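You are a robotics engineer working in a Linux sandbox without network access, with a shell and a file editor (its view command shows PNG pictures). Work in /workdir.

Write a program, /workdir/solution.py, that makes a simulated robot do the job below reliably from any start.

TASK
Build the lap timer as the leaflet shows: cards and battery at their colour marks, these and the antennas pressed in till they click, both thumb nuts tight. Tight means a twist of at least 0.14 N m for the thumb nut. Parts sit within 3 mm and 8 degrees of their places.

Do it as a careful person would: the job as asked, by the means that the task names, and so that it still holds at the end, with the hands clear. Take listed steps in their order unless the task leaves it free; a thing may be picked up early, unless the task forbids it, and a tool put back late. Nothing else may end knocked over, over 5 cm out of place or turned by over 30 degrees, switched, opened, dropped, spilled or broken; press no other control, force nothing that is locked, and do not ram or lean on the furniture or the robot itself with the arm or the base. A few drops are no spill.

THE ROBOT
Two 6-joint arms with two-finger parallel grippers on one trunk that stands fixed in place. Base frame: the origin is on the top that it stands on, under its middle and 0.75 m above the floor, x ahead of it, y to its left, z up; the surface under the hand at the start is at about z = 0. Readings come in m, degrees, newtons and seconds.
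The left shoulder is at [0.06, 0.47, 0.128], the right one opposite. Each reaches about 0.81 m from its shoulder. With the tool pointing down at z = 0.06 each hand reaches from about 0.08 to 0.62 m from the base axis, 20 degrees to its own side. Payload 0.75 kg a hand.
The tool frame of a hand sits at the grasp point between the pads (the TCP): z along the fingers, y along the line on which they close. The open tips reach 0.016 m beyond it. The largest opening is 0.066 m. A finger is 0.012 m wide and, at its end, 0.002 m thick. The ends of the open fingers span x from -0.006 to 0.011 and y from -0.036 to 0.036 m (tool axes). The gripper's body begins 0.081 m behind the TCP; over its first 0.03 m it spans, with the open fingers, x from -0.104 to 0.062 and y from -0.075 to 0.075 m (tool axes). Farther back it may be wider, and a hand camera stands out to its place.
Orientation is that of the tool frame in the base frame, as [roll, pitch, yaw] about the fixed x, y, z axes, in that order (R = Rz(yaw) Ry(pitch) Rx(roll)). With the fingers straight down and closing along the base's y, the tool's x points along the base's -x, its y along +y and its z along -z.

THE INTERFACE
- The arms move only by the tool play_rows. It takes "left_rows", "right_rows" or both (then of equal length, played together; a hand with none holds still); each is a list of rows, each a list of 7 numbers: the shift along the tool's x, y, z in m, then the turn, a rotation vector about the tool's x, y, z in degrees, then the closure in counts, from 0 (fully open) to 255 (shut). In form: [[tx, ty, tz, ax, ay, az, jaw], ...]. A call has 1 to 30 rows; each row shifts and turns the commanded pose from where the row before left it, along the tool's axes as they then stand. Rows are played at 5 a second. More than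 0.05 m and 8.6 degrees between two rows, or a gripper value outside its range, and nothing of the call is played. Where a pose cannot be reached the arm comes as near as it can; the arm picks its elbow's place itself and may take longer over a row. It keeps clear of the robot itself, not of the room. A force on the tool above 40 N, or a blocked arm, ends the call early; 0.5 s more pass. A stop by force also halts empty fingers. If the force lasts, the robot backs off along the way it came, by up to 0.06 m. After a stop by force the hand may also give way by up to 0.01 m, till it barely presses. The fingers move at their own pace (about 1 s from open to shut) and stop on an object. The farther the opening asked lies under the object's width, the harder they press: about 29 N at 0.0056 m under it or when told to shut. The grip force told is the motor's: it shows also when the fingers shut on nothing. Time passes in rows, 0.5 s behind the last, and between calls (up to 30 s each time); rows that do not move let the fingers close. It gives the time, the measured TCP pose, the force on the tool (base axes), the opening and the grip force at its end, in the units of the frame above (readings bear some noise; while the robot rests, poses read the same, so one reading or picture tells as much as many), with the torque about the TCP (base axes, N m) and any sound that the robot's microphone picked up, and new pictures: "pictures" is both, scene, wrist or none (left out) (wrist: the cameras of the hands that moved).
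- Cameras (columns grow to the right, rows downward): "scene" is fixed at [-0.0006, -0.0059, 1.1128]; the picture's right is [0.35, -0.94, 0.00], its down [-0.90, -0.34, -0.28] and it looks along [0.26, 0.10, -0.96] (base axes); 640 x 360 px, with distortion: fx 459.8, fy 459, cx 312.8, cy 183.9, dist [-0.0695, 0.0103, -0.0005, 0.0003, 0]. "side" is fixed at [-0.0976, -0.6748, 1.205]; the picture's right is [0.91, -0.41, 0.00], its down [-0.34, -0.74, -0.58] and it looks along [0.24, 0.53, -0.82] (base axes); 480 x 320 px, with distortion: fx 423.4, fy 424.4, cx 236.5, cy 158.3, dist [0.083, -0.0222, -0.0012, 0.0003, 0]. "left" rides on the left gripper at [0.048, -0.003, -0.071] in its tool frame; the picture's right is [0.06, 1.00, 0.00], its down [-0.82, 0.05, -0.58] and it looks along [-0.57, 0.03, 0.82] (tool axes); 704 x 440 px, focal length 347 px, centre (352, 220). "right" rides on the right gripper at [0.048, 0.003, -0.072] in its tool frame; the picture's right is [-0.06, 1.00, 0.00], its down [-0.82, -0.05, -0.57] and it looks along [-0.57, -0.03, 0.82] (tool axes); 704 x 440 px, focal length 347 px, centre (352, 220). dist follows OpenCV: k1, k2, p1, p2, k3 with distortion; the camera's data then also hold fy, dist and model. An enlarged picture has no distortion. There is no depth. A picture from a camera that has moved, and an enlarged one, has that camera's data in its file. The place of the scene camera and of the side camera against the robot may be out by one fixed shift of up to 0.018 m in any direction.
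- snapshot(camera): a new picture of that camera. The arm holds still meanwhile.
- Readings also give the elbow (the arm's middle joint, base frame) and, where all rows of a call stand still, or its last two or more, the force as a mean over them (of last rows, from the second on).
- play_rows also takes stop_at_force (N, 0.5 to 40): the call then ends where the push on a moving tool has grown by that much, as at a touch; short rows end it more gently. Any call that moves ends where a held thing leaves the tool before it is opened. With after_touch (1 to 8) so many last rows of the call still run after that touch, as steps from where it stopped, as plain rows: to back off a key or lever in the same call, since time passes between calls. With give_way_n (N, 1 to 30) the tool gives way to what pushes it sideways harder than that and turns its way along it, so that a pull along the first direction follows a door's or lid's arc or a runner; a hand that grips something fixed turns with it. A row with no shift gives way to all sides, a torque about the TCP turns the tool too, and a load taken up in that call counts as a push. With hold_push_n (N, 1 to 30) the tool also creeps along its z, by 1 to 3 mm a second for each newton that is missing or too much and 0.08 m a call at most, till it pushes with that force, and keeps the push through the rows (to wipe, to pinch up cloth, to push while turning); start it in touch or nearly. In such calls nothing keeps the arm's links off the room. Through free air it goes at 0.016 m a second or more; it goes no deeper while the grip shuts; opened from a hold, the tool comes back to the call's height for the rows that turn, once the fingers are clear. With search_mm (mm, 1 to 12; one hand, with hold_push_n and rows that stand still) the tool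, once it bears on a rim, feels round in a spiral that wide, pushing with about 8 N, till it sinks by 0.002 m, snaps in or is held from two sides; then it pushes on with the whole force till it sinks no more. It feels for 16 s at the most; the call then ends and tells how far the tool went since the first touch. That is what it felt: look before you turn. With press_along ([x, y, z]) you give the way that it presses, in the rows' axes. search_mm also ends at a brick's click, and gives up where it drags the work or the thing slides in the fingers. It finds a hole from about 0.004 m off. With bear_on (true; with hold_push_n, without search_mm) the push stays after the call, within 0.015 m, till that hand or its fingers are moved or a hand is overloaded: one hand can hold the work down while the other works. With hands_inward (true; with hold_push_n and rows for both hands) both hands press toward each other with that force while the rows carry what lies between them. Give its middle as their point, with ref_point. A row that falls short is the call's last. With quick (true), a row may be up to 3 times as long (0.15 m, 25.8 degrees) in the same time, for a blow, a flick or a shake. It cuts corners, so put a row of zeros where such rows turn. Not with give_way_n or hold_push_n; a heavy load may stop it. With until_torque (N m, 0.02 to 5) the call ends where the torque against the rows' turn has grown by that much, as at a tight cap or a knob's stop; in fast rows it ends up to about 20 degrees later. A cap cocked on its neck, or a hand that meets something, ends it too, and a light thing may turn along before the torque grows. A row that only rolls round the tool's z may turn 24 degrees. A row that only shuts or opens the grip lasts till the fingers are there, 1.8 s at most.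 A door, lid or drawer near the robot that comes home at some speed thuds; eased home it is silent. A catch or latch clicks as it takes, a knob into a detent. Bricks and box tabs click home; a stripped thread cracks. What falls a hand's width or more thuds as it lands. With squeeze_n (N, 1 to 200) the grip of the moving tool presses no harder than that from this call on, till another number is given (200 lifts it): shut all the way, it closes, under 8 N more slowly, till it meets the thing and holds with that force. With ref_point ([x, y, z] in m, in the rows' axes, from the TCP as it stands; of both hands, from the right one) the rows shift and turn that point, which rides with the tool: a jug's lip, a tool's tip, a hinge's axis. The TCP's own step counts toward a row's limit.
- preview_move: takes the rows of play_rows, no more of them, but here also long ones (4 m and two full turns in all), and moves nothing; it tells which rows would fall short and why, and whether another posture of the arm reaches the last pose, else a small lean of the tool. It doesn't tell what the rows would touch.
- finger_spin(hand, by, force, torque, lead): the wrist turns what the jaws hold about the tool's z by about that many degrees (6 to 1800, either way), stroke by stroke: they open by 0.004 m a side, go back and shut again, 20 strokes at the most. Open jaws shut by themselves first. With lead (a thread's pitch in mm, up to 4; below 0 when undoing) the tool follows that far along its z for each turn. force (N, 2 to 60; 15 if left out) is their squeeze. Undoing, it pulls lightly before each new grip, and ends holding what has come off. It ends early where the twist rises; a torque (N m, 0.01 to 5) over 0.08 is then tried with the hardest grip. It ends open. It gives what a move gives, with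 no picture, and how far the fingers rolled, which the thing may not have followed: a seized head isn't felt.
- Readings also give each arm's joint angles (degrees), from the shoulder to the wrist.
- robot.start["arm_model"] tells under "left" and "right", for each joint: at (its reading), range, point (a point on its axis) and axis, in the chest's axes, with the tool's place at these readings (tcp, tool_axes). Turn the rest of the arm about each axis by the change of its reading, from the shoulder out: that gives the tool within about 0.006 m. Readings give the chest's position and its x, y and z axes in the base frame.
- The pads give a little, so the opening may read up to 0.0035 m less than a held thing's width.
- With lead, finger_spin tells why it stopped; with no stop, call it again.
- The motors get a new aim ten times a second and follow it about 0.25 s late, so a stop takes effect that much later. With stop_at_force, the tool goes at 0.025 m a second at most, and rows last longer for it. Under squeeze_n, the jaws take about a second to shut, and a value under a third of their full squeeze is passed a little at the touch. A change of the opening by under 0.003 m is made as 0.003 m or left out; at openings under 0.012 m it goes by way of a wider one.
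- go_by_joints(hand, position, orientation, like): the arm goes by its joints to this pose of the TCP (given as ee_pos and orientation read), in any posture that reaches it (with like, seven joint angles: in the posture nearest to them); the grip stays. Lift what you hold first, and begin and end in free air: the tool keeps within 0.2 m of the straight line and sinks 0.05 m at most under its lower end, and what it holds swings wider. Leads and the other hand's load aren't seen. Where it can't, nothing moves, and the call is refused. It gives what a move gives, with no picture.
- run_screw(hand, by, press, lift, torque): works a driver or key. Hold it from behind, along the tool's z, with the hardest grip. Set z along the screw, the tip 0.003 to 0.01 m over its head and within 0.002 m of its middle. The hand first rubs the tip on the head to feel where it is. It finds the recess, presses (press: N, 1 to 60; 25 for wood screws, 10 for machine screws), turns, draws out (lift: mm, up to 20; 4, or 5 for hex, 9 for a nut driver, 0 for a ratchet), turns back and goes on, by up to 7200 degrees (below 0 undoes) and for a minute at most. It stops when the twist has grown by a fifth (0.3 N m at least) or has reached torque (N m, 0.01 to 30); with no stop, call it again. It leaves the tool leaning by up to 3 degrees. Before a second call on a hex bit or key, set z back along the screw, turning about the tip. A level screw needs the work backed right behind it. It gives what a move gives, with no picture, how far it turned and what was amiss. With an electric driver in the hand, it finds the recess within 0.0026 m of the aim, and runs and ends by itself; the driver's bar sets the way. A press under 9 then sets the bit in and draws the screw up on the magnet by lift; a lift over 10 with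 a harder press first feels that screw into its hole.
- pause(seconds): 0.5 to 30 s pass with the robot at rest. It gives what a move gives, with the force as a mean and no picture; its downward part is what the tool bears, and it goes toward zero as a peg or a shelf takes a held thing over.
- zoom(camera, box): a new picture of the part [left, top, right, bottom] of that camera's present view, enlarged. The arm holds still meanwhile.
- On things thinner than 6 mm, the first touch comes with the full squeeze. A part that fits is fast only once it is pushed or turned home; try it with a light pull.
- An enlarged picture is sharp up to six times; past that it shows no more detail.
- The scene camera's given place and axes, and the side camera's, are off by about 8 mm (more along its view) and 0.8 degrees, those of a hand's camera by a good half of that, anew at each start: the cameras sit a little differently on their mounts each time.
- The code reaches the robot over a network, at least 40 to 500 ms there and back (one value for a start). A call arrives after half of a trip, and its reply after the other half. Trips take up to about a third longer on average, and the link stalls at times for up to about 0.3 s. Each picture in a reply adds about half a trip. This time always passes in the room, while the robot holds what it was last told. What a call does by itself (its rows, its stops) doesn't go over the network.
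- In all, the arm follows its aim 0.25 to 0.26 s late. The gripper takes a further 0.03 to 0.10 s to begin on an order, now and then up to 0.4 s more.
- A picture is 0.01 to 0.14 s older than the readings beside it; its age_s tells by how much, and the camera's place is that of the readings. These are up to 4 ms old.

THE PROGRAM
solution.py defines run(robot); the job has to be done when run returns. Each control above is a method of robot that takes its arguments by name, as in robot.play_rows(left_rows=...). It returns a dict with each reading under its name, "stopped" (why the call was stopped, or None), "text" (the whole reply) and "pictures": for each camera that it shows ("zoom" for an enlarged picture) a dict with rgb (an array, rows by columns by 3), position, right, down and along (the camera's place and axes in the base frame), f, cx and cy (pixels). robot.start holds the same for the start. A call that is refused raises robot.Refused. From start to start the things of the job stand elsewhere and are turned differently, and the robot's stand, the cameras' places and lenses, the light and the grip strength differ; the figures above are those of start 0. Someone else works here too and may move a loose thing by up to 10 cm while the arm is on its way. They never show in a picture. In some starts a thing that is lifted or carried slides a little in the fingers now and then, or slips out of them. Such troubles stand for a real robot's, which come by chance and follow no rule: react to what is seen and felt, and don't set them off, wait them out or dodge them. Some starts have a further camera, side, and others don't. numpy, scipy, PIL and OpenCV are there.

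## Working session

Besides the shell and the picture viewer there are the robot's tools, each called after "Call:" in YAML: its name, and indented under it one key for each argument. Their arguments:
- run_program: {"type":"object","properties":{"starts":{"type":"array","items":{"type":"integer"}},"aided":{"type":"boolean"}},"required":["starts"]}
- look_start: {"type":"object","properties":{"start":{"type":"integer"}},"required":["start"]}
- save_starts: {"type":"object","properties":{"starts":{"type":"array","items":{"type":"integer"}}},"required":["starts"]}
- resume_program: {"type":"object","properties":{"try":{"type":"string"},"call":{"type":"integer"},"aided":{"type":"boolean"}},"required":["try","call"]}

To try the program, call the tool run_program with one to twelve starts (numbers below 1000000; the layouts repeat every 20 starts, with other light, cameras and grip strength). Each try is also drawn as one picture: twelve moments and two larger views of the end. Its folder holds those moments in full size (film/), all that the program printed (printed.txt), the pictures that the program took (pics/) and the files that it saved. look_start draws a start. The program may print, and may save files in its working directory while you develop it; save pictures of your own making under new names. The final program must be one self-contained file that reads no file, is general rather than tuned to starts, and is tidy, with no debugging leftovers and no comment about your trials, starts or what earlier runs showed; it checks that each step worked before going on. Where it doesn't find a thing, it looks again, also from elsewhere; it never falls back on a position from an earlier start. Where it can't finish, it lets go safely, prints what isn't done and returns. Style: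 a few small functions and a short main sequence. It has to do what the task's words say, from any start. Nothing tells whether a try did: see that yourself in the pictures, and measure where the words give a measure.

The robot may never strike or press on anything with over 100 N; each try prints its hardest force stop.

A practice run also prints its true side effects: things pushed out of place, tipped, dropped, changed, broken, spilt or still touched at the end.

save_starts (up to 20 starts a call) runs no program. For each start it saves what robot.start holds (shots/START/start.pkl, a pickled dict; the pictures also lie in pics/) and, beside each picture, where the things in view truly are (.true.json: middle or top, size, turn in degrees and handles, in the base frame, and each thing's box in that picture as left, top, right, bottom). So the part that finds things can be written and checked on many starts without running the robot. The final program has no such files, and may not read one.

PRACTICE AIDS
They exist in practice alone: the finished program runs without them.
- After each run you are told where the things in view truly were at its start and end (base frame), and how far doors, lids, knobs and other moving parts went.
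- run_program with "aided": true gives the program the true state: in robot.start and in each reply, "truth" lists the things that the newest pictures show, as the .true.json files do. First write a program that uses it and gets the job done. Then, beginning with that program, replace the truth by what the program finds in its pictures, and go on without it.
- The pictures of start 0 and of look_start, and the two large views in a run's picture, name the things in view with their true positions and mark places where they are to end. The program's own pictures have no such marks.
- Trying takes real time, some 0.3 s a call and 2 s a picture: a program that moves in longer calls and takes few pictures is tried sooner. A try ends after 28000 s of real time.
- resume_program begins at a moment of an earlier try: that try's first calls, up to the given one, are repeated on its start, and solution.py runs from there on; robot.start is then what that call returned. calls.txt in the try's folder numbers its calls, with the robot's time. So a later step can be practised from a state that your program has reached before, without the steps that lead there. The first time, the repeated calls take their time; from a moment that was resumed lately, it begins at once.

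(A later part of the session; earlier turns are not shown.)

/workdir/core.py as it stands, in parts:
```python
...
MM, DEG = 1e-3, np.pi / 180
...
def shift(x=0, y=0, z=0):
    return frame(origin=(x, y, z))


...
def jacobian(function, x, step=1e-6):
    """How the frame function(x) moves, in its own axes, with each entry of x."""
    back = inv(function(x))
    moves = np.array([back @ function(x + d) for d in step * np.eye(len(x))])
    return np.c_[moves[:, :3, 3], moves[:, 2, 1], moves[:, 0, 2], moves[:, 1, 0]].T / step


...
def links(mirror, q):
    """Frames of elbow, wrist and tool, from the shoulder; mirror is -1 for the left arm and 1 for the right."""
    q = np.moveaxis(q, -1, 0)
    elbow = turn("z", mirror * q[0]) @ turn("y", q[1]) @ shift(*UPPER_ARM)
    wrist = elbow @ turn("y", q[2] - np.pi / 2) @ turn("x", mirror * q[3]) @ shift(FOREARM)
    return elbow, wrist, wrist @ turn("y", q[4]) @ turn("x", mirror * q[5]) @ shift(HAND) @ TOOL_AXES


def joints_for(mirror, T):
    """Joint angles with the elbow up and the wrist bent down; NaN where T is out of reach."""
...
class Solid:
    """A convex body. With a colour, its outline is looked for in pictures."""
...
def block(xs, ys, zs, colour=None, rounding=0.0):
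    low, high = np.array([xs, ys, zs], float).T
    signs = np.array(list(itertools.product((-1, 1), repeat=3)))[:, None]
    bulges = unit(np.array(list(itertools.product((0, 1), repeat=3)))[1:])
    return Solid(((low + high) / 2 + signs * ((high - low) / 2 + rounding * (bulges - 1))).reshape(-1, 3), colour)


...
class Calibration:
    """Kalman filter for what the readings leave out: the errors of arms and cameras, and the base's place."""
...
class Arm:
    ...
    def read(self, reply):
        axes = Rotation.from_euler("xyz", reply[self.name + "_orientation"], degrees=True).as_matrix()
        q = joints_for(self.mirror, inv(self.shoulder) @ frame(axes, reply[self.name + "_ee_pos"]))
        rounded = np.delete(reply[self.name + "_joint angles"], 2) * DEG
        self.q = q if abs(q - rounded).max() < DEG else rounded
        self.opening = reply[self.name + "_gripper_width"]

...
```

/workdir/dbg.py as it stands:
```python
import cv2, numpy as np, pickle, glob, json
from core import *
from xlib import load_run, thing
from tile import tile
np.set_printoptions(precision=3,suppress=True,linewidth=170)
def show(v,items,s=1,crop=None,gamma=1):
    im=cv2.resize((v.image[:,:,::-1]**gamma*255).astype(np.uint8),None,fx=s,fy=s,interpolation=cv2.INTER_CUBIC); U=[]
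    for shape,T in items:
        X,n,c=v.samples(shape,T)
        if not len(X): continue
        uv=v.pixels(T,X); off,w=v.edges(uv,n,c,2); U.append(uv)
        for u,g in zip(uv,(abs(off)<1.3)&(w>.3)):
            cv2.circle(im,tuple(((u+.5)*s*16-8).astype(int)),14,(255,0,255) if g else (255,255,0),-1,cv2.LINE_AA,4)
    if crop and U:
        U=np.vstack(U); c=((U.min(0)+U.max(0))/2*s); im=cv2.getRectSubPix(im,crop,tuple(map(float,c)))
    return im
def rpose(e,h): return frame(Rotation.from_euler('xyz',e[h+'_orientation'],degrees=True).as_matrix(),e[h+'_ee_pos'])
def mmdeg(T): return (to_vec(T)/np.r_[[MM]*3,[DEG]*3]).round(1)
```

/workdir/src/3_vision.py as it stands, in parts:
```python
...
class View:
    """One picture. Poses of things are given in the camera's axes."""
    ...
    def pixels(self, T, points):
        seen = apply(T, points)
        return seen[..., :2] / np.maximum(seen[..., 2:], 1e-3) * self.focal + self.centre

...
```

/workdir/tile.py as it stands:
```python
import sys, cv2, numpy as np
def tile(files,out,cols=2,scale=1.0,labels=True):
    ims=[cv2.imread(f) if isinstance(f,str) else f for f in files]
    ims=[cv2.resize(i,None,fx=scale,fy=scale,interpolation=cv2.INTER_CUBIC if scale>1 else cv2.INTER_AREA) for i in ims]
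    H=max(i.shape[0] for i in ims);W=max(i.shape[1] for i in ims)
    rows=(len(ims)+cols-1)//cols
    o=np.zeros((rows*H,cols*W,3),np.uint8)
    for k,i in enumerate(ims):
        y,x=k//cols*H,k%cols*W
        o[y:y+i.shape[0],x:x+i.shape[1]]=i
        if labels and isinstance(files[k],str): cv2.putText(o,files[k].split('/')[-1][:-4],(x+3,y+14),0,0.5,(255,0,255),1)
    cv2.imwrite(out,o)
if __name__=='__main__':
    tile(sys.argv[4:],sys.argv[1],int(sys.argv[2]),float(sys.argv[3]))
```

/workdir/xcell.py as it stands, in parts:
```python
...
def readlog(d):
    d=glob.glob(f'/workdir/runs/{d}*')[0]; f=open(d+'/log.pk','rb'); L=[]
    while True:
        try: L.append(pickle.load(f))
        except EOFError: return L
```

```bash
cd /workdir && ls runs/009*/ | head -60 | tr '\n' ' '; D=$(ls -d runs/009*); python3 tile.py v/a.png 2 0.8 $D/d007* $D/d009* $D/d012* $D/d013* $D/d015* $D/d021* $D/d032* $D/d035*; python3 - <<'E'
from xcell import *
L=readlog('009')
for n in (33,62,89): print(L[n]['text']); print([k for k in L[n]])
E
```

```text
calls.txt d000_base.jpg d001_base.jpg d002_base.jpg d003_base.jpg d004_base.jpg d005_blue.jpg d006_blue.jpg d007_blue.jpg d008_blue_shut.jpg d009_blue_held.jpg d010_base.jpg d011_base.jpg d012_blue_held.jpg d013_blue_in.jpg d014_base.jpg d015_blue_seated.jpg d016_orange.jpg d017_orange.jpg d018_orange.jpg d019_orange_shut.jpg d020_orange_held.jpg d021_base.jpg d022_base.jpg d023_orange_held.jpg d024_orange_in.jpg d025_base.jpg d026_orange_seated.jpg d027_yellow.jpg d028_yellow.jpg d029_yellow.jpg d030_yellow_shut.jpg d031_yellow_held.jpg d032_base.jpg d033_base.jpg d034_yellow_held.jpg d035_yellow_in.jpg d036_base.jpg d037_yellow_seated.jpg film film.png log.pk log.txt pics printed.txt solution.py time: 46.7
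left_ee_pos: [0.3334, 0.0283, 0.0459]
left_orientation: [178.2, -1.7, 179.9]
left_contact_force: [-3.0, 3.8, -2.4]
left_mean force: [-0.02, -0.95, 9.81]
left_torque: [-0.19, -0.1, 0.0]
left_gripper_width: 0.0078
left_grip_force: 29.3
left_joint angles: [58.1, 39.7, 0.0, 64.8, 0.5, 77.9, 57.8]
left_elbow: [0.186, 0.2681, 0.3211]
right_ee_pos: [0.1989, -0.3027, 0.1975]
right_orientation: [-179.8, -0.1, 179.7]
right_contact_force: [1.3, 1.2, 0.2]
right_mean force: [0.92, 1.35, 0.2]
right_torque: [-0.01, 0.03, 0.0]
right_gripper_width: 0.0661
right_grip_force: 0.0
right_joint angles: [50.3, -26.5, 0.0, 121.4, 0.0, 85.3, 50.5]
right_elbow: [0.0092, -0.5321, 0.423]
left joints allow a turn about the tool's z of: [230.0, -110.0]
the left tool went since the first touch: [0.0001, 0.0002, -0.0047]
chest position: [0.0, -0.0, 0.1281]
chest axes: [[1.0, 0.0, 0.0], [0.0, 1.0, 0.0], [0.0, 0.0, 1.0]]
heard: snap
stopped in row 5 (left hand): it sank and bears again, or is held from two sides; the commanded pose is now the measured one
['stopped', 'text', 'time', 'left_ee_pos', 'left_orientation', 'left_contact_force', 'left_mean force', 'left_torque', 'left_gripper_width', 'left_grip_force', 'left_joint angles', 'left_elbow', 'right_ee_pos', 'right_orientation', 'right_contact_force', 'right_mean force', 'right_torque', 'right_gripper_width', 'right_grip_force', 'right_joint angles', 'right_elbow', "left joints allow a turn about the tool's z of", 'the left tool went since the first touch', 'chest position', 'chest axes', 'heard', 'stopped in row 5 (left hand)', 'truth', 'pictures', 'call', 'kw', 'n', 'state']
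time: 75.9
left_ee_pos: [0.3338, -0.0076, 0.0453]
left_orientation: [179.2, -1.9, -179.7]
left_contact_force: [-0.2, 0.6, 17.0]
left_mean force: [2.13, -2.99, 13.53]
left_torque: [0.36, 0.22, -0.07]
left_gripper_width: 0.0078
left_grip_force: 29.1
left_joint angles: [59.7, 46.8, 0.0, 51.8, 1.3, 83.0, 59.8]
left_elbow: [0.1909, 0.2461, 0.2899]
right_ee_pos: [0.1989, -0.3029, 0.1977]
right_orientation: [-179.9, -0.1, 179.7]
right_contact_force: [0.2, -0.4, 1.0]
right_mean force: [0.19, 0.54, -0.1]
right_torque: [-0.03, 0.05, 0.01]
right_gripper_width: 0.0661
right_grip_force: 0.0
right_joint angles: [50.2, -26.6, 0.0, 121.4, 0.0, 85.3, 50.5]
right_elbow: [0.008, -0.532, 0.423]
left joints allow a turn about the tool's z of: [230.0, -110.0]
chest position: [0.0, -0.0, 0.1281]
chest axes: [[1.0, 0.0, 0.0002], [0.0, 1.0, 0.0], [-0.0002, 0.0, 1.0]]
heard: snap
['stopped', 'text', 'time', 'left_ee_pos', 'left_orientation', 'left_contact_force', 'left_mean force', 'left_torque', 'left_gripper_width', 'left_grip_force', 'left_joint angles', 'left_elbow', 'right_ee_pos', 'right_orientation', 'right_contact_force', 'right_mean force', 'right_torque', 'right_gripper_width', 'right_grip_force', 'right_joint angles', 'right_elbow', "left joints allow a turn about the tool's z of", 'chest position', 'chest axes', 'heard', 'truth', 'pictures', 'call', 'kw', 'n', 'state']
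time: 117.0
left_ee_pos: [0.3337, 0.0629, 0.0495]
left_orientation: [178.7, -3.4, 178.0]
left_contact_force: [-12.6, 10.2, 14.5]
left_mean force: [0.39, -0.12, 9.99]
left_torque: [0.04, 0.04, 0.16]
left_gripper_width: 0.0076
left_grip_force: 29.1
left_joint angles: [55.3, 33.9, 0.0, 74.6, 2.0, 74.6, 52.6]
left_elbow: [0.183, 0.2918, 0.344]
right_ee_pos: [0.1989, -0.303, 0.1979]
right_orientation: [-179.9, -0.1, 179.6]
right_contact_force: [0.2, 0.1, -0.3]
right_mean force: [0.18, 0.14, -0.03]
right_torque: [0.0, 0.02, 0.01]
right_gripper_width: 0.0661
right_grip_force: 0.1
right_joint angles: [50.2, -26.6, 0.0, 121.4, 0.0, 85.3, 50.6]
right_elbow: [0.008, -0.532, 0.423]
left joints allow a turn about the tool's z of: [220.0, -120.0]
the left tool went since the first touch: [0.0009, 0.0013, -0.001]
chest position: [0.0, -0.0, 0.1281]
chest axes: [[1.0, 0.0, 0.0002], [0.0, 1.0, 0.0], [-0.0002, 0.0, 1.0]]
['stopped', 'text', 'time', 'left_ee_pos', 'left_orientation', 'left_contact_force', 'left_mean force', 'left_torque', 'left_gripper_width', 'left_grip_force', 'left_joint angles', 'left_elbow', 'right_ee_pos', 'right_orientation', 'right_contact_force', 'right_mean force', 'right_torque', 'right_gripper_width', 'right_grip_force', 'right_joint angles', 'right_elbow', "left joints allow a turn about the tool's z of", 'the left tool went since the first touch', 'chest position', 'chest axes', 'truth', 'pictures', 'call', 'kw', 'n', 'state']
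```

View /workdir/v/a.png

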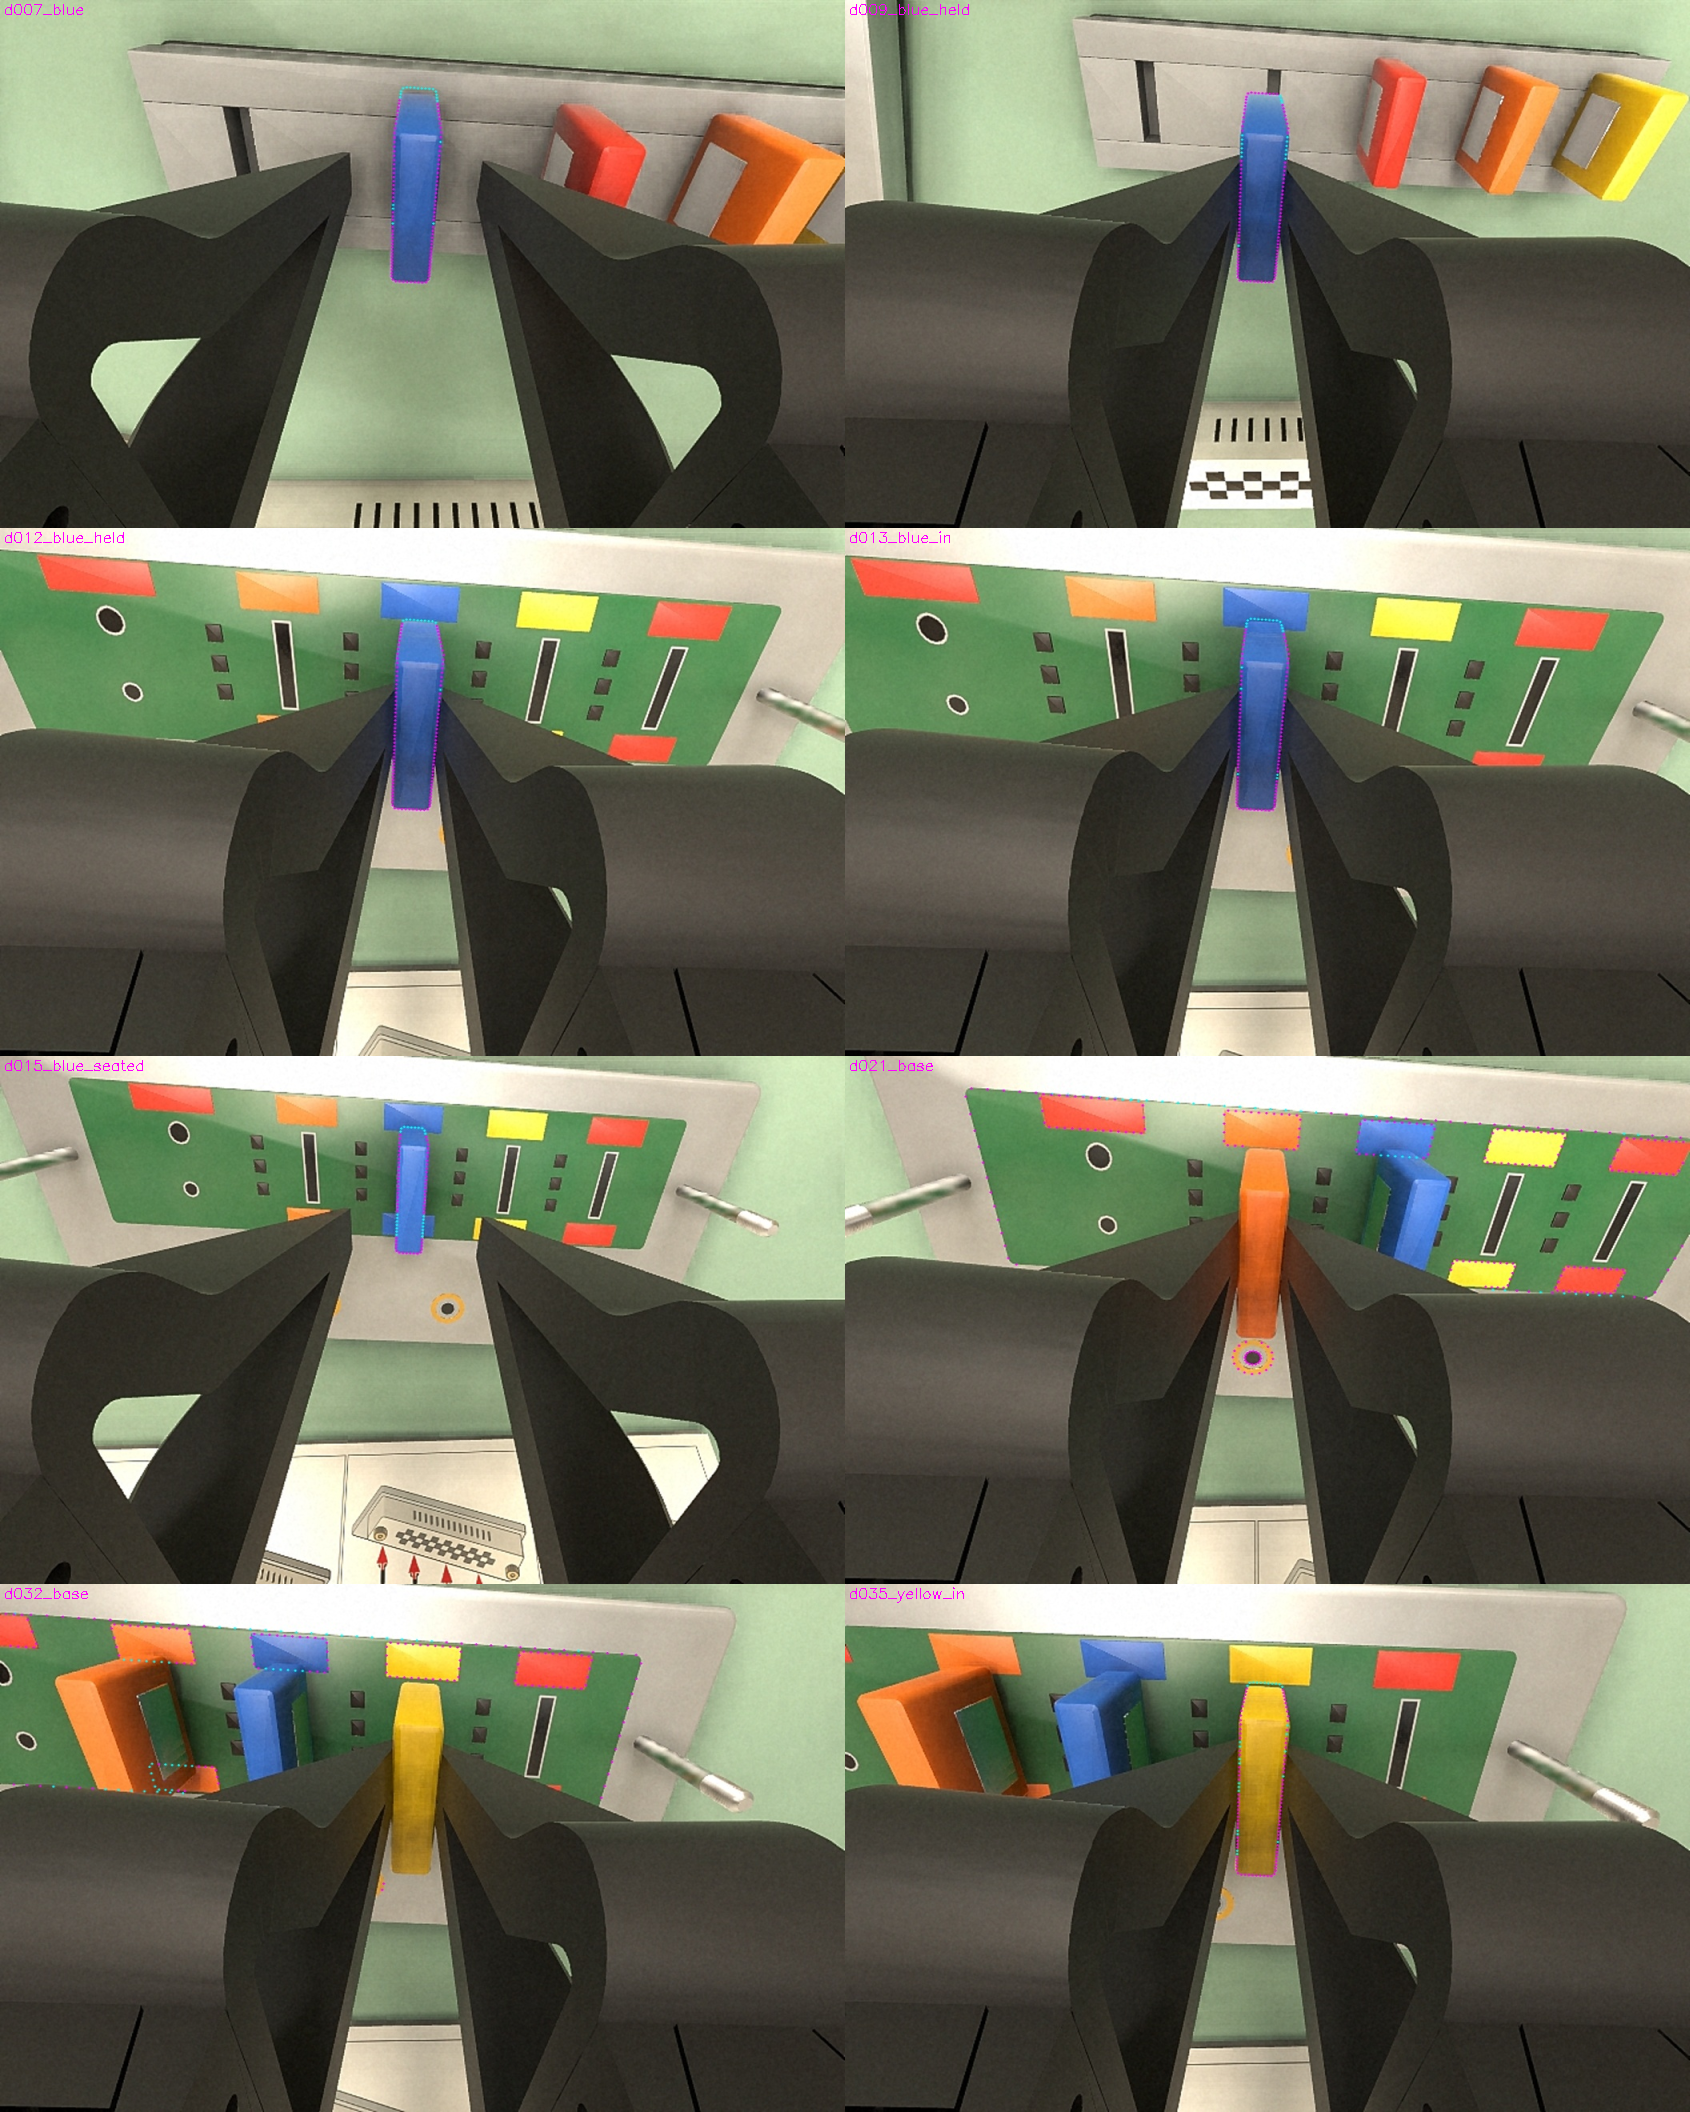

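```bash
cd /workdir && cat > b6.py <<'E'
from dbg import *
import glob
def geo(m,q):
    T=links(m,q)[2]; J=jacobian(lambda x:links(m,x)[2],q); R=T[:3,:3]
    return np.vstack([R@J[:3],R@J[3:]])
for d in sorted(glob.glob('runs/00[4578]*')):
    L=pickle.load(open(d+'/log.pkl','rb'))
    for h,m in(('left',-1),('right',1)):
        X=[];Y=[]
        for e in L[1:]:
            if e['call']!='play_rows' or h+'_rows' not in e['kw']: continue
            S=shift(-.06,m*.47,-.128); q=joints_for(m,S@rpose(e,h)); a=joints_for(m,S@e['cmd'][h])
            if not np.isfinite(a-q).all() or abs(a-q).max()>2*DEG: continue
            X.append(a-q); Y.append(geo(m,q).T@np.r_[e[h+'_contact_force'],e[h+'_torque']])
        if len(X)<15: continue
        X=np.array(X);Y=np.array(Y); out=[]
        for j in range(6):
            k,c=np.polyfit(X[:,j],Y[:,j],1); out.append(f'{k:7.1f} {c:5.2f} r{np.std((Y[:,j]-c)/k-X[:,j])/DEG:.2f}')
        print(d,h,len(X),' | '.join(out))
E
python3 b6.py
```

```text
runs/004_start0 left 34   -14.1  0.15 r1.33 |    14.3  0.20 r2.96 |  -137.9 -0.35 r0.65 |    -5.5  0.02 r1.68 |    12.0  0.03 r6.87 |    -3.2 -0.00 r1.57
runs/005_start0 left 33    -9.8 -0.02 r2.80 |    11.8  0.38 r2.58 |   -50.8  0.34 r2.54 |    -4.2  0.05 r2.26 |   -50.5  0.14 r1.74 |    -3.0  0.03 r1.75
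runs/005_start0 right 33   -10.5 -0.04 r2.04 |     1.6  0.34 r20.24 |   -80.6 -0.09 r1.30 |    -4.5 -0.01 r1.73 |     9.0  0.11 r9.03 |    -4.5  0.02 r0.76
runs/005_start3 left 33    -9.9 -0.02 r2.34 |    25.6  0.31 r0.99 |  -181.3 -0.26 r0.48 |    -5.4  0.02 r1.84 |    10.8  0.00 r7.64 |    -4.3 -0.00 r1.02
runs/005_start3 right 33   -12.4  0.08 r2.15 |   -16.2  0.26 r2.25 |  -106.1 -0.14 r0.93 |     0.5  0.00 r17.37 |   -72.0  0.06 r1.02 |    -3.3 -0.02 r1.02
runs/007_start0 left 50   -51.5 -0.02 r0.30 |   -67.9 -0.05 r0.65 |  -115.1 -0.23 r0.61 |   -34.4  0.14 r0.32 |   -15.0 -0.06 r3.25 |   -14.3 -0.00 r0.21
runs/008_start0 left 136   -20.5 -0.09 r0.69 |   -28.6  0.10 r1.07 |   -21.1 -0.05 r3.61 |    -4.2 -0.07 r1.64 |   -87.3 -0.15 r0.54 |    -8.1 -0.05 r0.30
```

```bash
cd /workdir && cat > b7.py <<'E'
from dbg import *
exec(open('b6.py').read().split('for d in sorted')[0])
L=pickle.load(open(glob.glob('runs/008*')[0]+'/log.pkl','rb')); h,m='left',-1
for e in L[1:60]:
    S=shift(-.06,m*.47,-.128); q=joints_for(m,S@rpose(e,h)); a=joints_for(m,S@e['cmd'][h])
    print(e['n'],e['call'][:5],'q',(q/DEG).round(1),'lag',((a-q)/DEG).round(2),'tau',(geo(m,q).T@np.r_[e[h+'_contact_force'],e[h+'_torque']]).round(2))
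E
python3 b7.py
```

```text
1 play_ q [ 51.   13.3  64.3  -0.1 103.7  50.7] lag [-0.01  0.12 -0.17  0.06 -0.02  0.  ] tau [-0.24  0.27  1.05 -0.11  0.68 -0.01]
2 play_ q [62.2 23.5 75.3 -0.3 80.9 32.8] lag [ 0.19  0.7  -0.49  0.3   0.06 -0.46] tau [-0.31 -0.52 -0.06 -0.05  0.28  0.13]
3 pause q [62.2 23.6 75.3 -0.3 80.6 32.6] lag [ 0.17  0.62 -0.51  0.27  0.31 -0.28] tau [-0.07 -1.12 -0.57 -0.02  0.15  0.06]
4 play_ q [62.2 23.7 75.3 -0.3 80.7 32.7] lag [ 0.2   0.5  -0.51  0.3   0.29 -0.31] tau [-0.03 -0.13  1.27 -0.    1.04  0.1 ]
5 play_ q [62.2 23.9 75.3 -0.3 80.9 32.7] lag [ 0.26  0.34 -0.5   0.31  0.09 -0.31] tau [-0.55  0.63  2.55 -0.29  1.65  0.01]
6 play_ q [62.2 23.9 75.3 -0.3 80.9 32.7] lag [ 0.31  0.35 -0.5   0.31  0.07 -0.32] tau [-0.05  0.72  2.55 -0.01  1.63  0.06]
7 play_ q [62.2 24.  75.2 -0.3 80.9 32.7] lag [ 0.38  0.24 -0.4   0.26  0.   -0.3 ] tau [-0.17  0.65  2.18 -0.1   1.46  0.01]
8 play_ q [62.2 24.  75.2 -0.3 81.  32.7] lag [ 0.44  0.22 -0.38  0.26 -0.01 -0.3 ] tau [-0.55  0.67  2.52 -0.25  1.64  0.01]
9 play_ q [62.3 24.  75.2 -0.2 81.  32.4] lag [ 0.42  0.26 -0.36  0.17 -0.01 -0.07] tau [0.13 0.75 2.45 0.07 1.6  0.09]
10 play_ q [62.3 24.  75.1 -0.2 81.  32.4] lag [ 0.46  0.23 -0.32  0.17 -0.03 -0.09] tau [-0.2   0.45  1.29 -0.09  0.77  0.07]
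11 play_ q [62.5 24.  75.1 -0.2 81.  32.4] lag [ 0.37  0.2  -0.29  0.17 -0.01 -0.04] tau [-0.25  0.7   1.54 -0.17  0.85  0.04]
12 play_ q [62.5 24.1 75.1 -0.2 81.  32.4] lag [ 0.41  0.19 -0.28  0.17 -0.01 -0.06] tau [-0.07  0.01  0.68 -0.08  0.59  0.01]
13 play_ q [62.6 24.  75.1 -0.2 81.  32.4] lag [ 0.35  0.2  -0.3   0.17 -0.01 -0.07] tau [-0.33  0.    0.92 -0.18  0.78  0.03]
14 play_ q [62.6 24.  75.2 -0.2 80.8 32.5] lag [ 0.37  0.25 -0.38  0.23  0.11 -0.12] tau [-0.14  0.37  1.07 -0.11  0.74 -0.01]
15 play_ q [62.6 24.  75.2 -0.2 80.8 32.5] lag [ 0.43  0.23 -0.35  0.23  0.1  -0.13] tau [-0.09  0.13  1.24 -0.05  0.96 -0.03]
16 play_ q [62.8 24.  75.2 -0.2 80.9 32.4] lag [ 0.38  0.24 -0.34  0.23  0.08 -0.04] tau [-0.45 -0.22  0.51 -0.27  0.57 -0.05]
17 play_ q [62.7 24.  75.2 -0.1 80.8 32.4] lag [ 0.46  0.24 -0.35  0.14  0.14  0.  ] tau [-0.43  0.49  1.52 -0.23  0.96 -0.02]
18 play_ q [62.7 24.  75.1 -0.1 80.8 32.4] lag [ 0.52  0.22 -0.32  0.14  0.13 -0.  ] tau [ 0.07  0.25  1.21 -0.07  0.83 -0.05]
19 play_ q [62.9 24.1 75.1 -0.1 80.8 32.4] lag [ 0.43  0.18 -0.29  0.14  0.14 -0.05] tau [-0.66 -0.17 -0.19 -0.34  0.01 -0.01]
20 play_ q [62.9 24.  75.2 -0.1 80.6 32.4] lag [ 0.48  0.23 -0.39  0.11  0.33 -0.06] tau [-0.26 -0.33 -0.09 -0.11  0.13 -0.  ]
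21 play_ q [62.9 24.  75.2 -0.1 80.6 32.4] lag [ 0.52  0.22 -0.38  0.11  0.32 -0.08] tau [ 0.05 -0.51 -0.17 -0.02  0.16 -0.01]
22 play_ q [63.1 24.1 75.1 -0.1 80.6 32.4] lag [ 0.37  0.18 -0.32  0.11  0.31 -0.09] tau [-0.19 -0.12 -0.16 -0.15 -0.12 -0.02]
23 play_ q [63.1 24.1 75.1 -0.1 80.9 32.4] lag [ 0.43  0.14 -0.26  0.09  0.07 -0.08] tau [-0.64 -0.34 -0.76 -0.32 -0.41  0.01]
24 play_ q [63.1 24.  75.2 -0.1 80.8 32.4] lag [ 0.49  0.23 -0.42  0.09  0.14 -0.08] tau [-0.35  0.18 -0.1  -0.2  -0.25 -0.01]
25 play_ q [63.2 24.1 75.  -0.1 81.  32.4] lag [ 0.46  0.1  -0.2   0.12 -0.09 -0.08] tau [-0.42 -0.07  0.97 -0.27  0.77 -0.05]
26 play_ q [63.2 24.1 75.  -0.1 81.  32.4] lag [ 0.51  0.12 -0.2   0.12 -0.1  -0.09] tau [ 0.03  0.59  0.75 -0.01  0.23 -0.01]
27 play_ q [63.4 24.  75.1 -0.3 80.9 32.4] lag [ 0.35  0.2  -0.32  0.31  0.05 -0.04] tau [ 0.03 -0.43 -0.36 -0.05 -0.01 -0.01]
28 play_ q [63.5 24.  75.1 -0.3 80.9 32.4] lag [ 0.39  0.2  -0.32  0.31  0.05 -0.06] tau [-0.07  0.05  0.01 -0.05  0.02  0.01]
29 play_ q [63.5 24.  75.2 -0.3 80.9 32.5] lag [ 0.38  0.2  -0.37  0.31  0.09 -0.13] tau [-0.3  -0.29 -0.15 -0.18  0.09 -0.02]
30 play_ q [63.5 24.  75.2 -0.3 80.9 32.5] lag [ 0.37  0.09 -0.38  0.31  0.09 -0.14] tau [-0.28  0.18  0.42 -0.2   0.18  0.  ]
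31 play_ q [63.6 24.1 75.1 -0.3 81.1 32.4] lag [ 0.32 -0.09 -0.32  0.29 -0.13 -0.09] tau [-0.5   0.33  0.8  -0.29  0.41 -0.05]
32 play_ q [63.6 24.1 75.1 -0.3 81.1 32.4] lag [ 0.31 -0.23 -0.29  0.29 -0.14 -0.09] tau [-0.25  0.55  0.47 -0.19  0.05 -0.05]
33 play_ q [63.6 24.1 75.2 -0.3 80.9 32.5] lag [ 0.28 -0.3  -0.34  0.26  0.   -0.12] tau [-0.43  0.36  0.25 -0.23  0.1   0.03]
34 play_ q [63.6 24.  75.2 -0.2 81.  32.4] lag [ 0.3  -0.41 -0.35  0.2  -0.09 -0.09] tau [0.33 1.22 1.93 0.07 0.87 0.01]
35 play_ q [63.6 24.  75.1 -0.1 81.2 32.4] lag [ 0.29 -0.53 -0.28  0.15 -0.23 -0.09] tau [-0.78  1.13  0.86 -0.37  0.09  0.04]
36 play_ q [63.8 24.  75.1 -0.4 80.9 32.4] lag [ 0.16 -0.64 -0.25  0.37  0.05 -0.06] tau [ 0.08  0.05 -1.19  0.11 -0.92 -0.  ]
37 play_ q [63.8 24.  75.1 -0.4 80.9 32.4] lag [ 0.16 -0.75 -0.23  0.37  0.04 -0.06] tau [-0.28  1.06 -0.03 -0.04 -0.61  0.  ]
38 play_ q [63.8 24.  75.  -0.4 80.9 32.4] lag [ 0.15 -0.8  -0.22  0.37  0.01 -0.07] tau [-0.04  0.73 -0.44  0.05 -0.78  0.01]
39 play_ q [63.8 24.  75.  -0.4 81.  32.4] lag [ 0.14 -0.87 -0.16  0.36 -0.04 -0.07] tau [-0.25  0.88 -0.11 -0.08 -0.58 -0.05]
40 play_ q [63.8 24.  75.1 -0.4 80.8 32.4] lag [ 0.07 -0.85 -0.3   0.42  0.11 -0.06] tau [ 0.27  0.99 -0.03  0.15 -0.56  0.  ]
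41 play_ q [63.8 24.  75.1 -0.4 81.  32.4] lag [ 0.08 -0.93 -0.24  0.36 -0.02 -0.04] tau [-0.28  0.42 -1.04 -0.16 -1.03 -0.07]
42 play_ q [63.9 23.9 75.1 -0.3 80.8 32.5] lag [ 0.04 -0.96 -0.26  0.33  0.11 -0.17] tau [ 0.01  0.89 -0.41 -0.08 -0.86 -0.04]
43 play_ q [63.8 23.9 75.  -0.2 81.1 32.4] lag [ 0.11 -1.01 -0.19  0.23 -0.15 -0.09] tau [-0.24  1.29  0.12 -0.18 -0.62 -0.04]
44 play_ q [63.8 23.9 75.  -0.3 81.  32.5] lag [ 0.08 -1.01 -0.2   0.28 -0.11 -0.12] tau [ 0.32  1.4  -0.04  0.06 -0.76 -0.05]
45 play_ q [63.8 23.8 75.1 -0.3 81.1 32.5] lag [ 0.07 -1.01 -0.26  0.28 -0.11 -0.13] tau [ 0.15  0.71 -0.41 -0.04 -0.76 -0.07]
46 play_ q [63.9 23.8 75.1 -0.3 81.2 32.5] lag [ 0.05 -1.04 -0.23  0.31 -0.3  -0.16] tau [-0.32  1.56  0.6  -0.22 -0.34 -0.08]
47 play_ q [63.9 23.8 75.  -0.3 81.4 32.5] lag [ 0.06 -1.09 -0.17  0.26 -0.46 -0.14] tau [-0.22  1.46  1.03 -0.15  0.03 -0.03]
48 play_ q [63.8 23.4 75.1 -0.4 81.1 32.4] lag [ 0.07 -0.79 -0.27  0.41 -0.11 -0.05] tau [-0.3   0.43 -1.52 -0.12 -1.37 -0.09]
49 play_ q [63.8 23.4 75.  -0.4 81.1 32.4] lag [ 0.07 -0.86 -0.21  0.41 -0.16 -0.05] tau [-0.33  0.37 -1.25 -0.15 -1.13 -0.04]
50 play_ q [63.8 23.4 75.  -0.4 81.1 32.5] lag [ 0.07 -0.91 -0.18  0.41 -0.2  -0.15] tau [-0.11  1.07 -0.35 -0.02 -0.82 -0.09]
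51 play_ q [63.9 23.4 74.9 -0.4 81.3 32.5] lag [ 0.06 -1.   -0.11  0.36 -0.32 -0.15] tau [-0.33  0.82 -0.11 -0.14 -0.54 -0.1 ]
52 play_ q [63.9 23.4 75.  -0.4 81.2 32.5] lag [ 0.04 -0.99 -0.15  0.41 -0.27 -0.19] tau [-0.33  0.88 -0.72 -0.18 -1.07 -0.13]
53 play_ q [63.9 23.4 74.9 -0.4 81.3 32.5] lag [ 0.05 -1.05 -0.08  0.41 -0.34 -0.17] tau [-0.33  1.13  0.05 -0.11 -0.58 -0.08]
54 play_ q [63.9 23.  74.8 -0.2 80.9 32.5] lag [ 0.05 -0.72 -0.03  0.23  0.05 -0.14] tau [-0.2  -0.61 -2.86 -0.19 -1.94 -0.04]
55 play_ q [63.9 23.  74.9 -0.2 80.9 32.5] lag [ 0.04 -0.77 -0.05  0.23  0.05 -0.15] tau [-0.17 -0.1  -2.24 -0.18 -1.73 -0.05]
56 play_ q [63.9 22.9 74.9 -0.3 80.8 32.5] lag [ 0.01 -0.73 -0.05  0.28  0.16 -0.18] tau [-0.15  0.14 -2.45 -0.18 -1.93 -0.05]
57 play_ q [63.9 22.9 75.  -0.3 80.8 32.5] lag [ 0.01 -0.7  -0.04  0.28  0.18 -0.19] tau [ 0.09 -0.41 -2.76 -0.06 -1.96 -0.04]
58 play_ q [63.9 22.8 75.  -0.3 80.8 32.5] lag [ 0.02 -0.6  -0.02  0.28  0.12 -0.18] tau [ 0.47 -0.54 -3.06  0.17 -2.17  0.03]
59 play_ q [63.9 22.6 75.4 -0.3 80.6 32.5] lag [ 0.01 -0.39 -0.34  0.28  0.3  -0.19] tau [ 0.07 -0.48 -2.6  -0.09 -1.76 -0.05]
```

```bash
cd /workdir && ls runs/006*/pics | grep png | tr '\n' ' '; python3 tile.py v/a.png 3 0.8 $(ls runs/006*/pics/*.png | grep -v 000_ | head -15)
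```

```text
000_left.png 000_right.png 000_scene.png 000_side.png 005_left.png 005_scene.png 007_left.png 007_scene.png 009_left.png 009_scene.png 014_scene.png 015_zoom.png 017_zoom.png 020_zoom.png 022_zoom.png 
```

View /workdir/v/a.png

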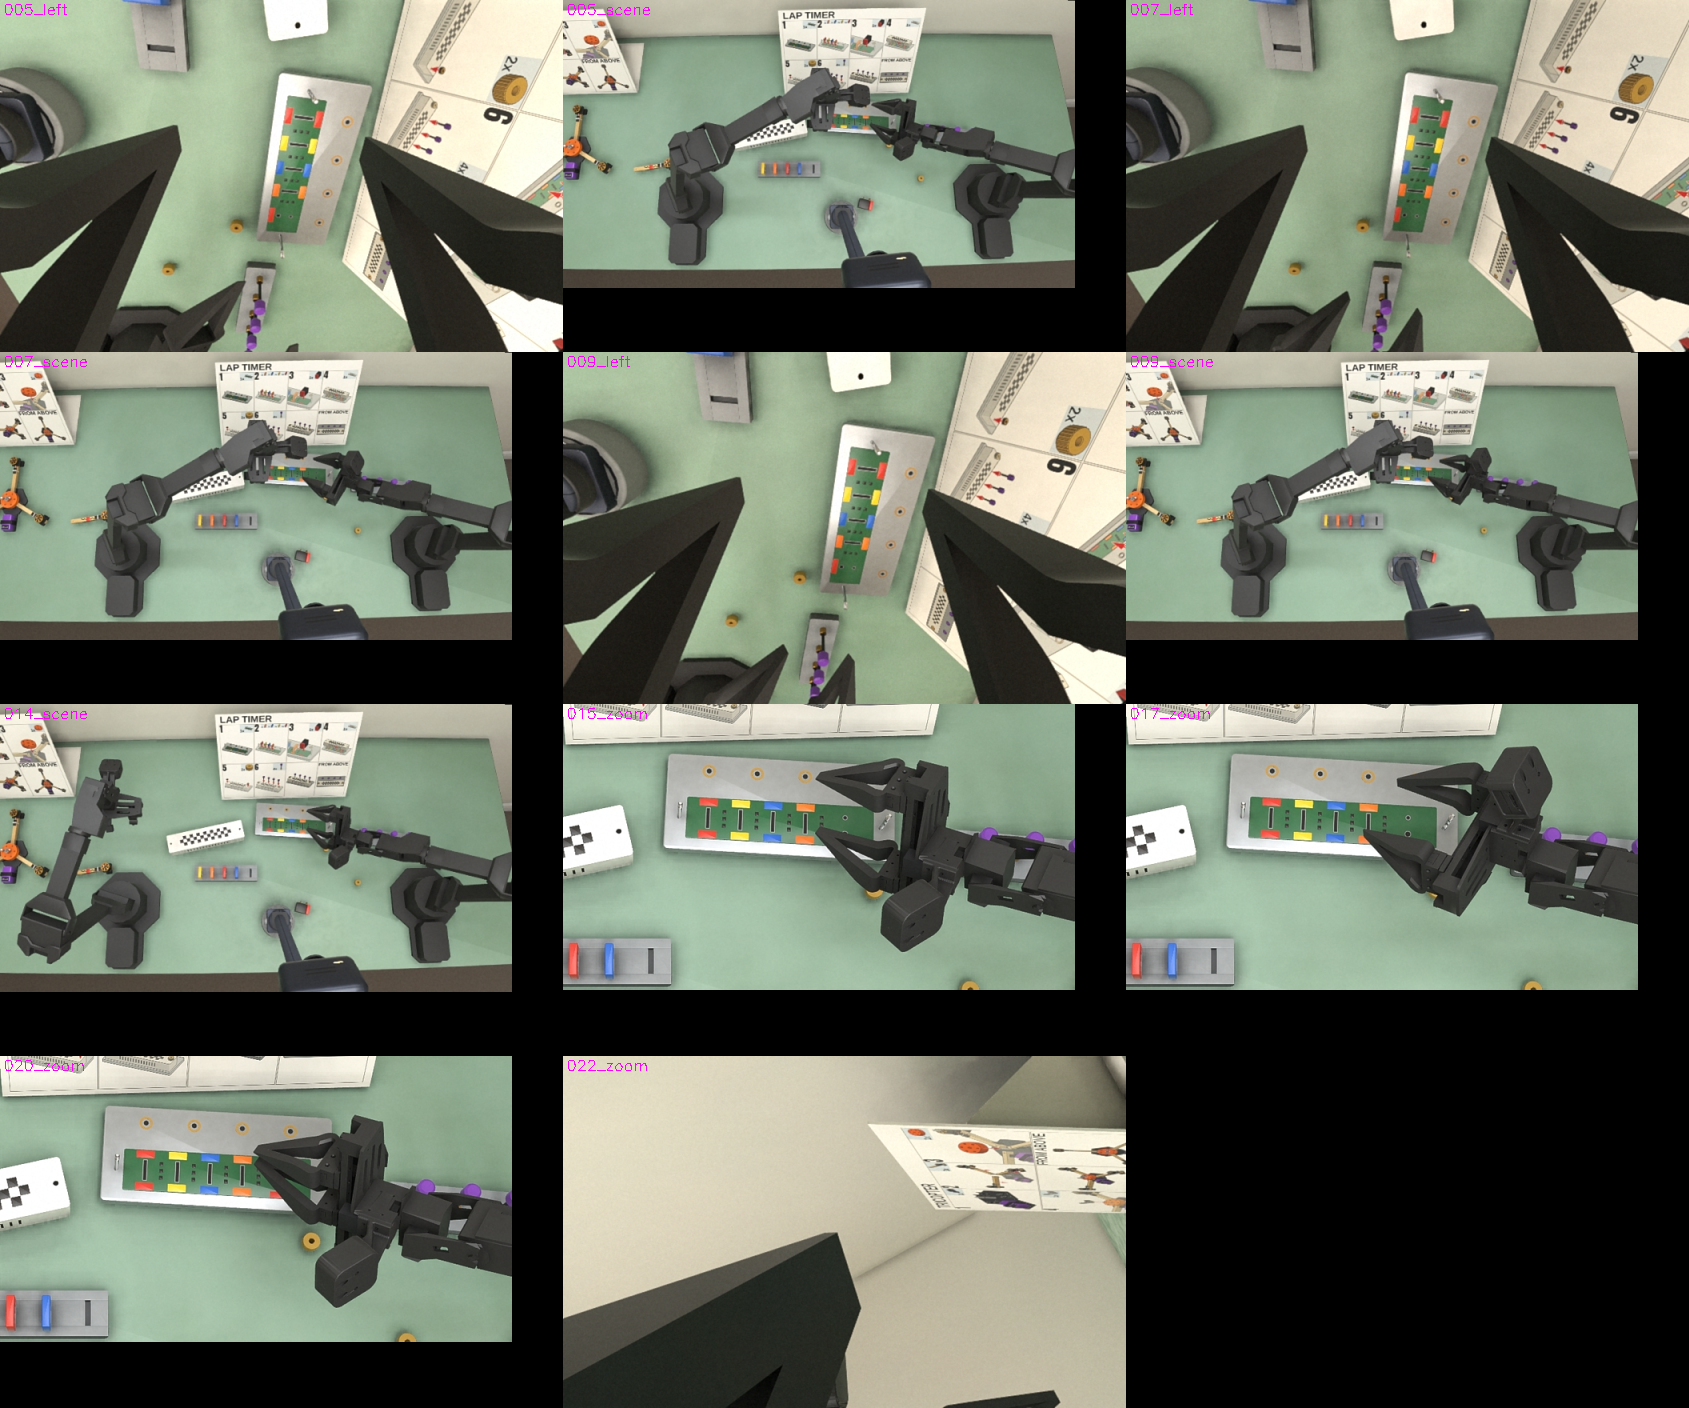

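```bash
cd /workdir
cat > b8.py <<'E'
from xcell import *
L=readlog('009'); D=glob.glob('runs/009*')[0]; import json
fs=sorted(glob.glob(D+'/pics/*left.png')); print(len(fs))
class R: start=pickle.load(open('shots/0/start.pkl','rb'))
class Cc: robot=R; calibration=Calibration()
a=Arm(Cc,'left'); Cc.calibration.state=L[-1]['state']; ims=[]
F2=[(x,y,z) for x,y,z in [(8.4,0,16),(-1.6,0,16),(-18.4,4.6,-30),(13,4.6,-30),(-31,8,-64),(24,8,-64),(-31,50,-64),(34,50,-44),(34,12,-44),(14,14.2,-12),(8.4,2,16)]]
S1=[(8.4,0,16),(-1.6,0,16),(8.4,2,16),(-1.6,2,16),(-31,8,-64),(24,8,-64),(-31,37,-64),(24,37,-64)]
for e in [L[0],L[21],L[31]]:
    p=dict(e['pictures']['left'])
    f=[f for f in fs if np.allclose(json.load(open(f[:-4]+'.json'))['position'],p['position'])][0]; p['rgb']=cv2.imread(f)[:,:,::-1]
    v=View(p); im=(v.image[:,:,::-1]**.6*255).astype(np.uint8).copy(); w=e['left_gripper_width']
    for s in(1,-1):
        for so in(Solid(np.array(S1)*[1,s,1]),block((-31,35),sorted((s*11,s*50)),(-64,-46))):
            cv2.polylines(im,[cv2.convexHull(v.pixels(inv(a.eye())@shift(y=s*w/2),so.corners).astype(np.int32))],True,(0,0,255))
    ims.append(im)
tile(ims,'v/a.png',2,1)
E
python3 b8.py
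```

```text
36Traceback (most recent call last):
  File "/workdir/b8.py", line 12, in <module>
    v=View(p); im=(v.image[:,:,::-1]**.6*255).astype(np.uint8).copy(); w=e['left_gripper_width']
                                                                         ~^^^^^^^^^^^^^^^^^^^^^^
KeyError: 'left_gripper_width'
```

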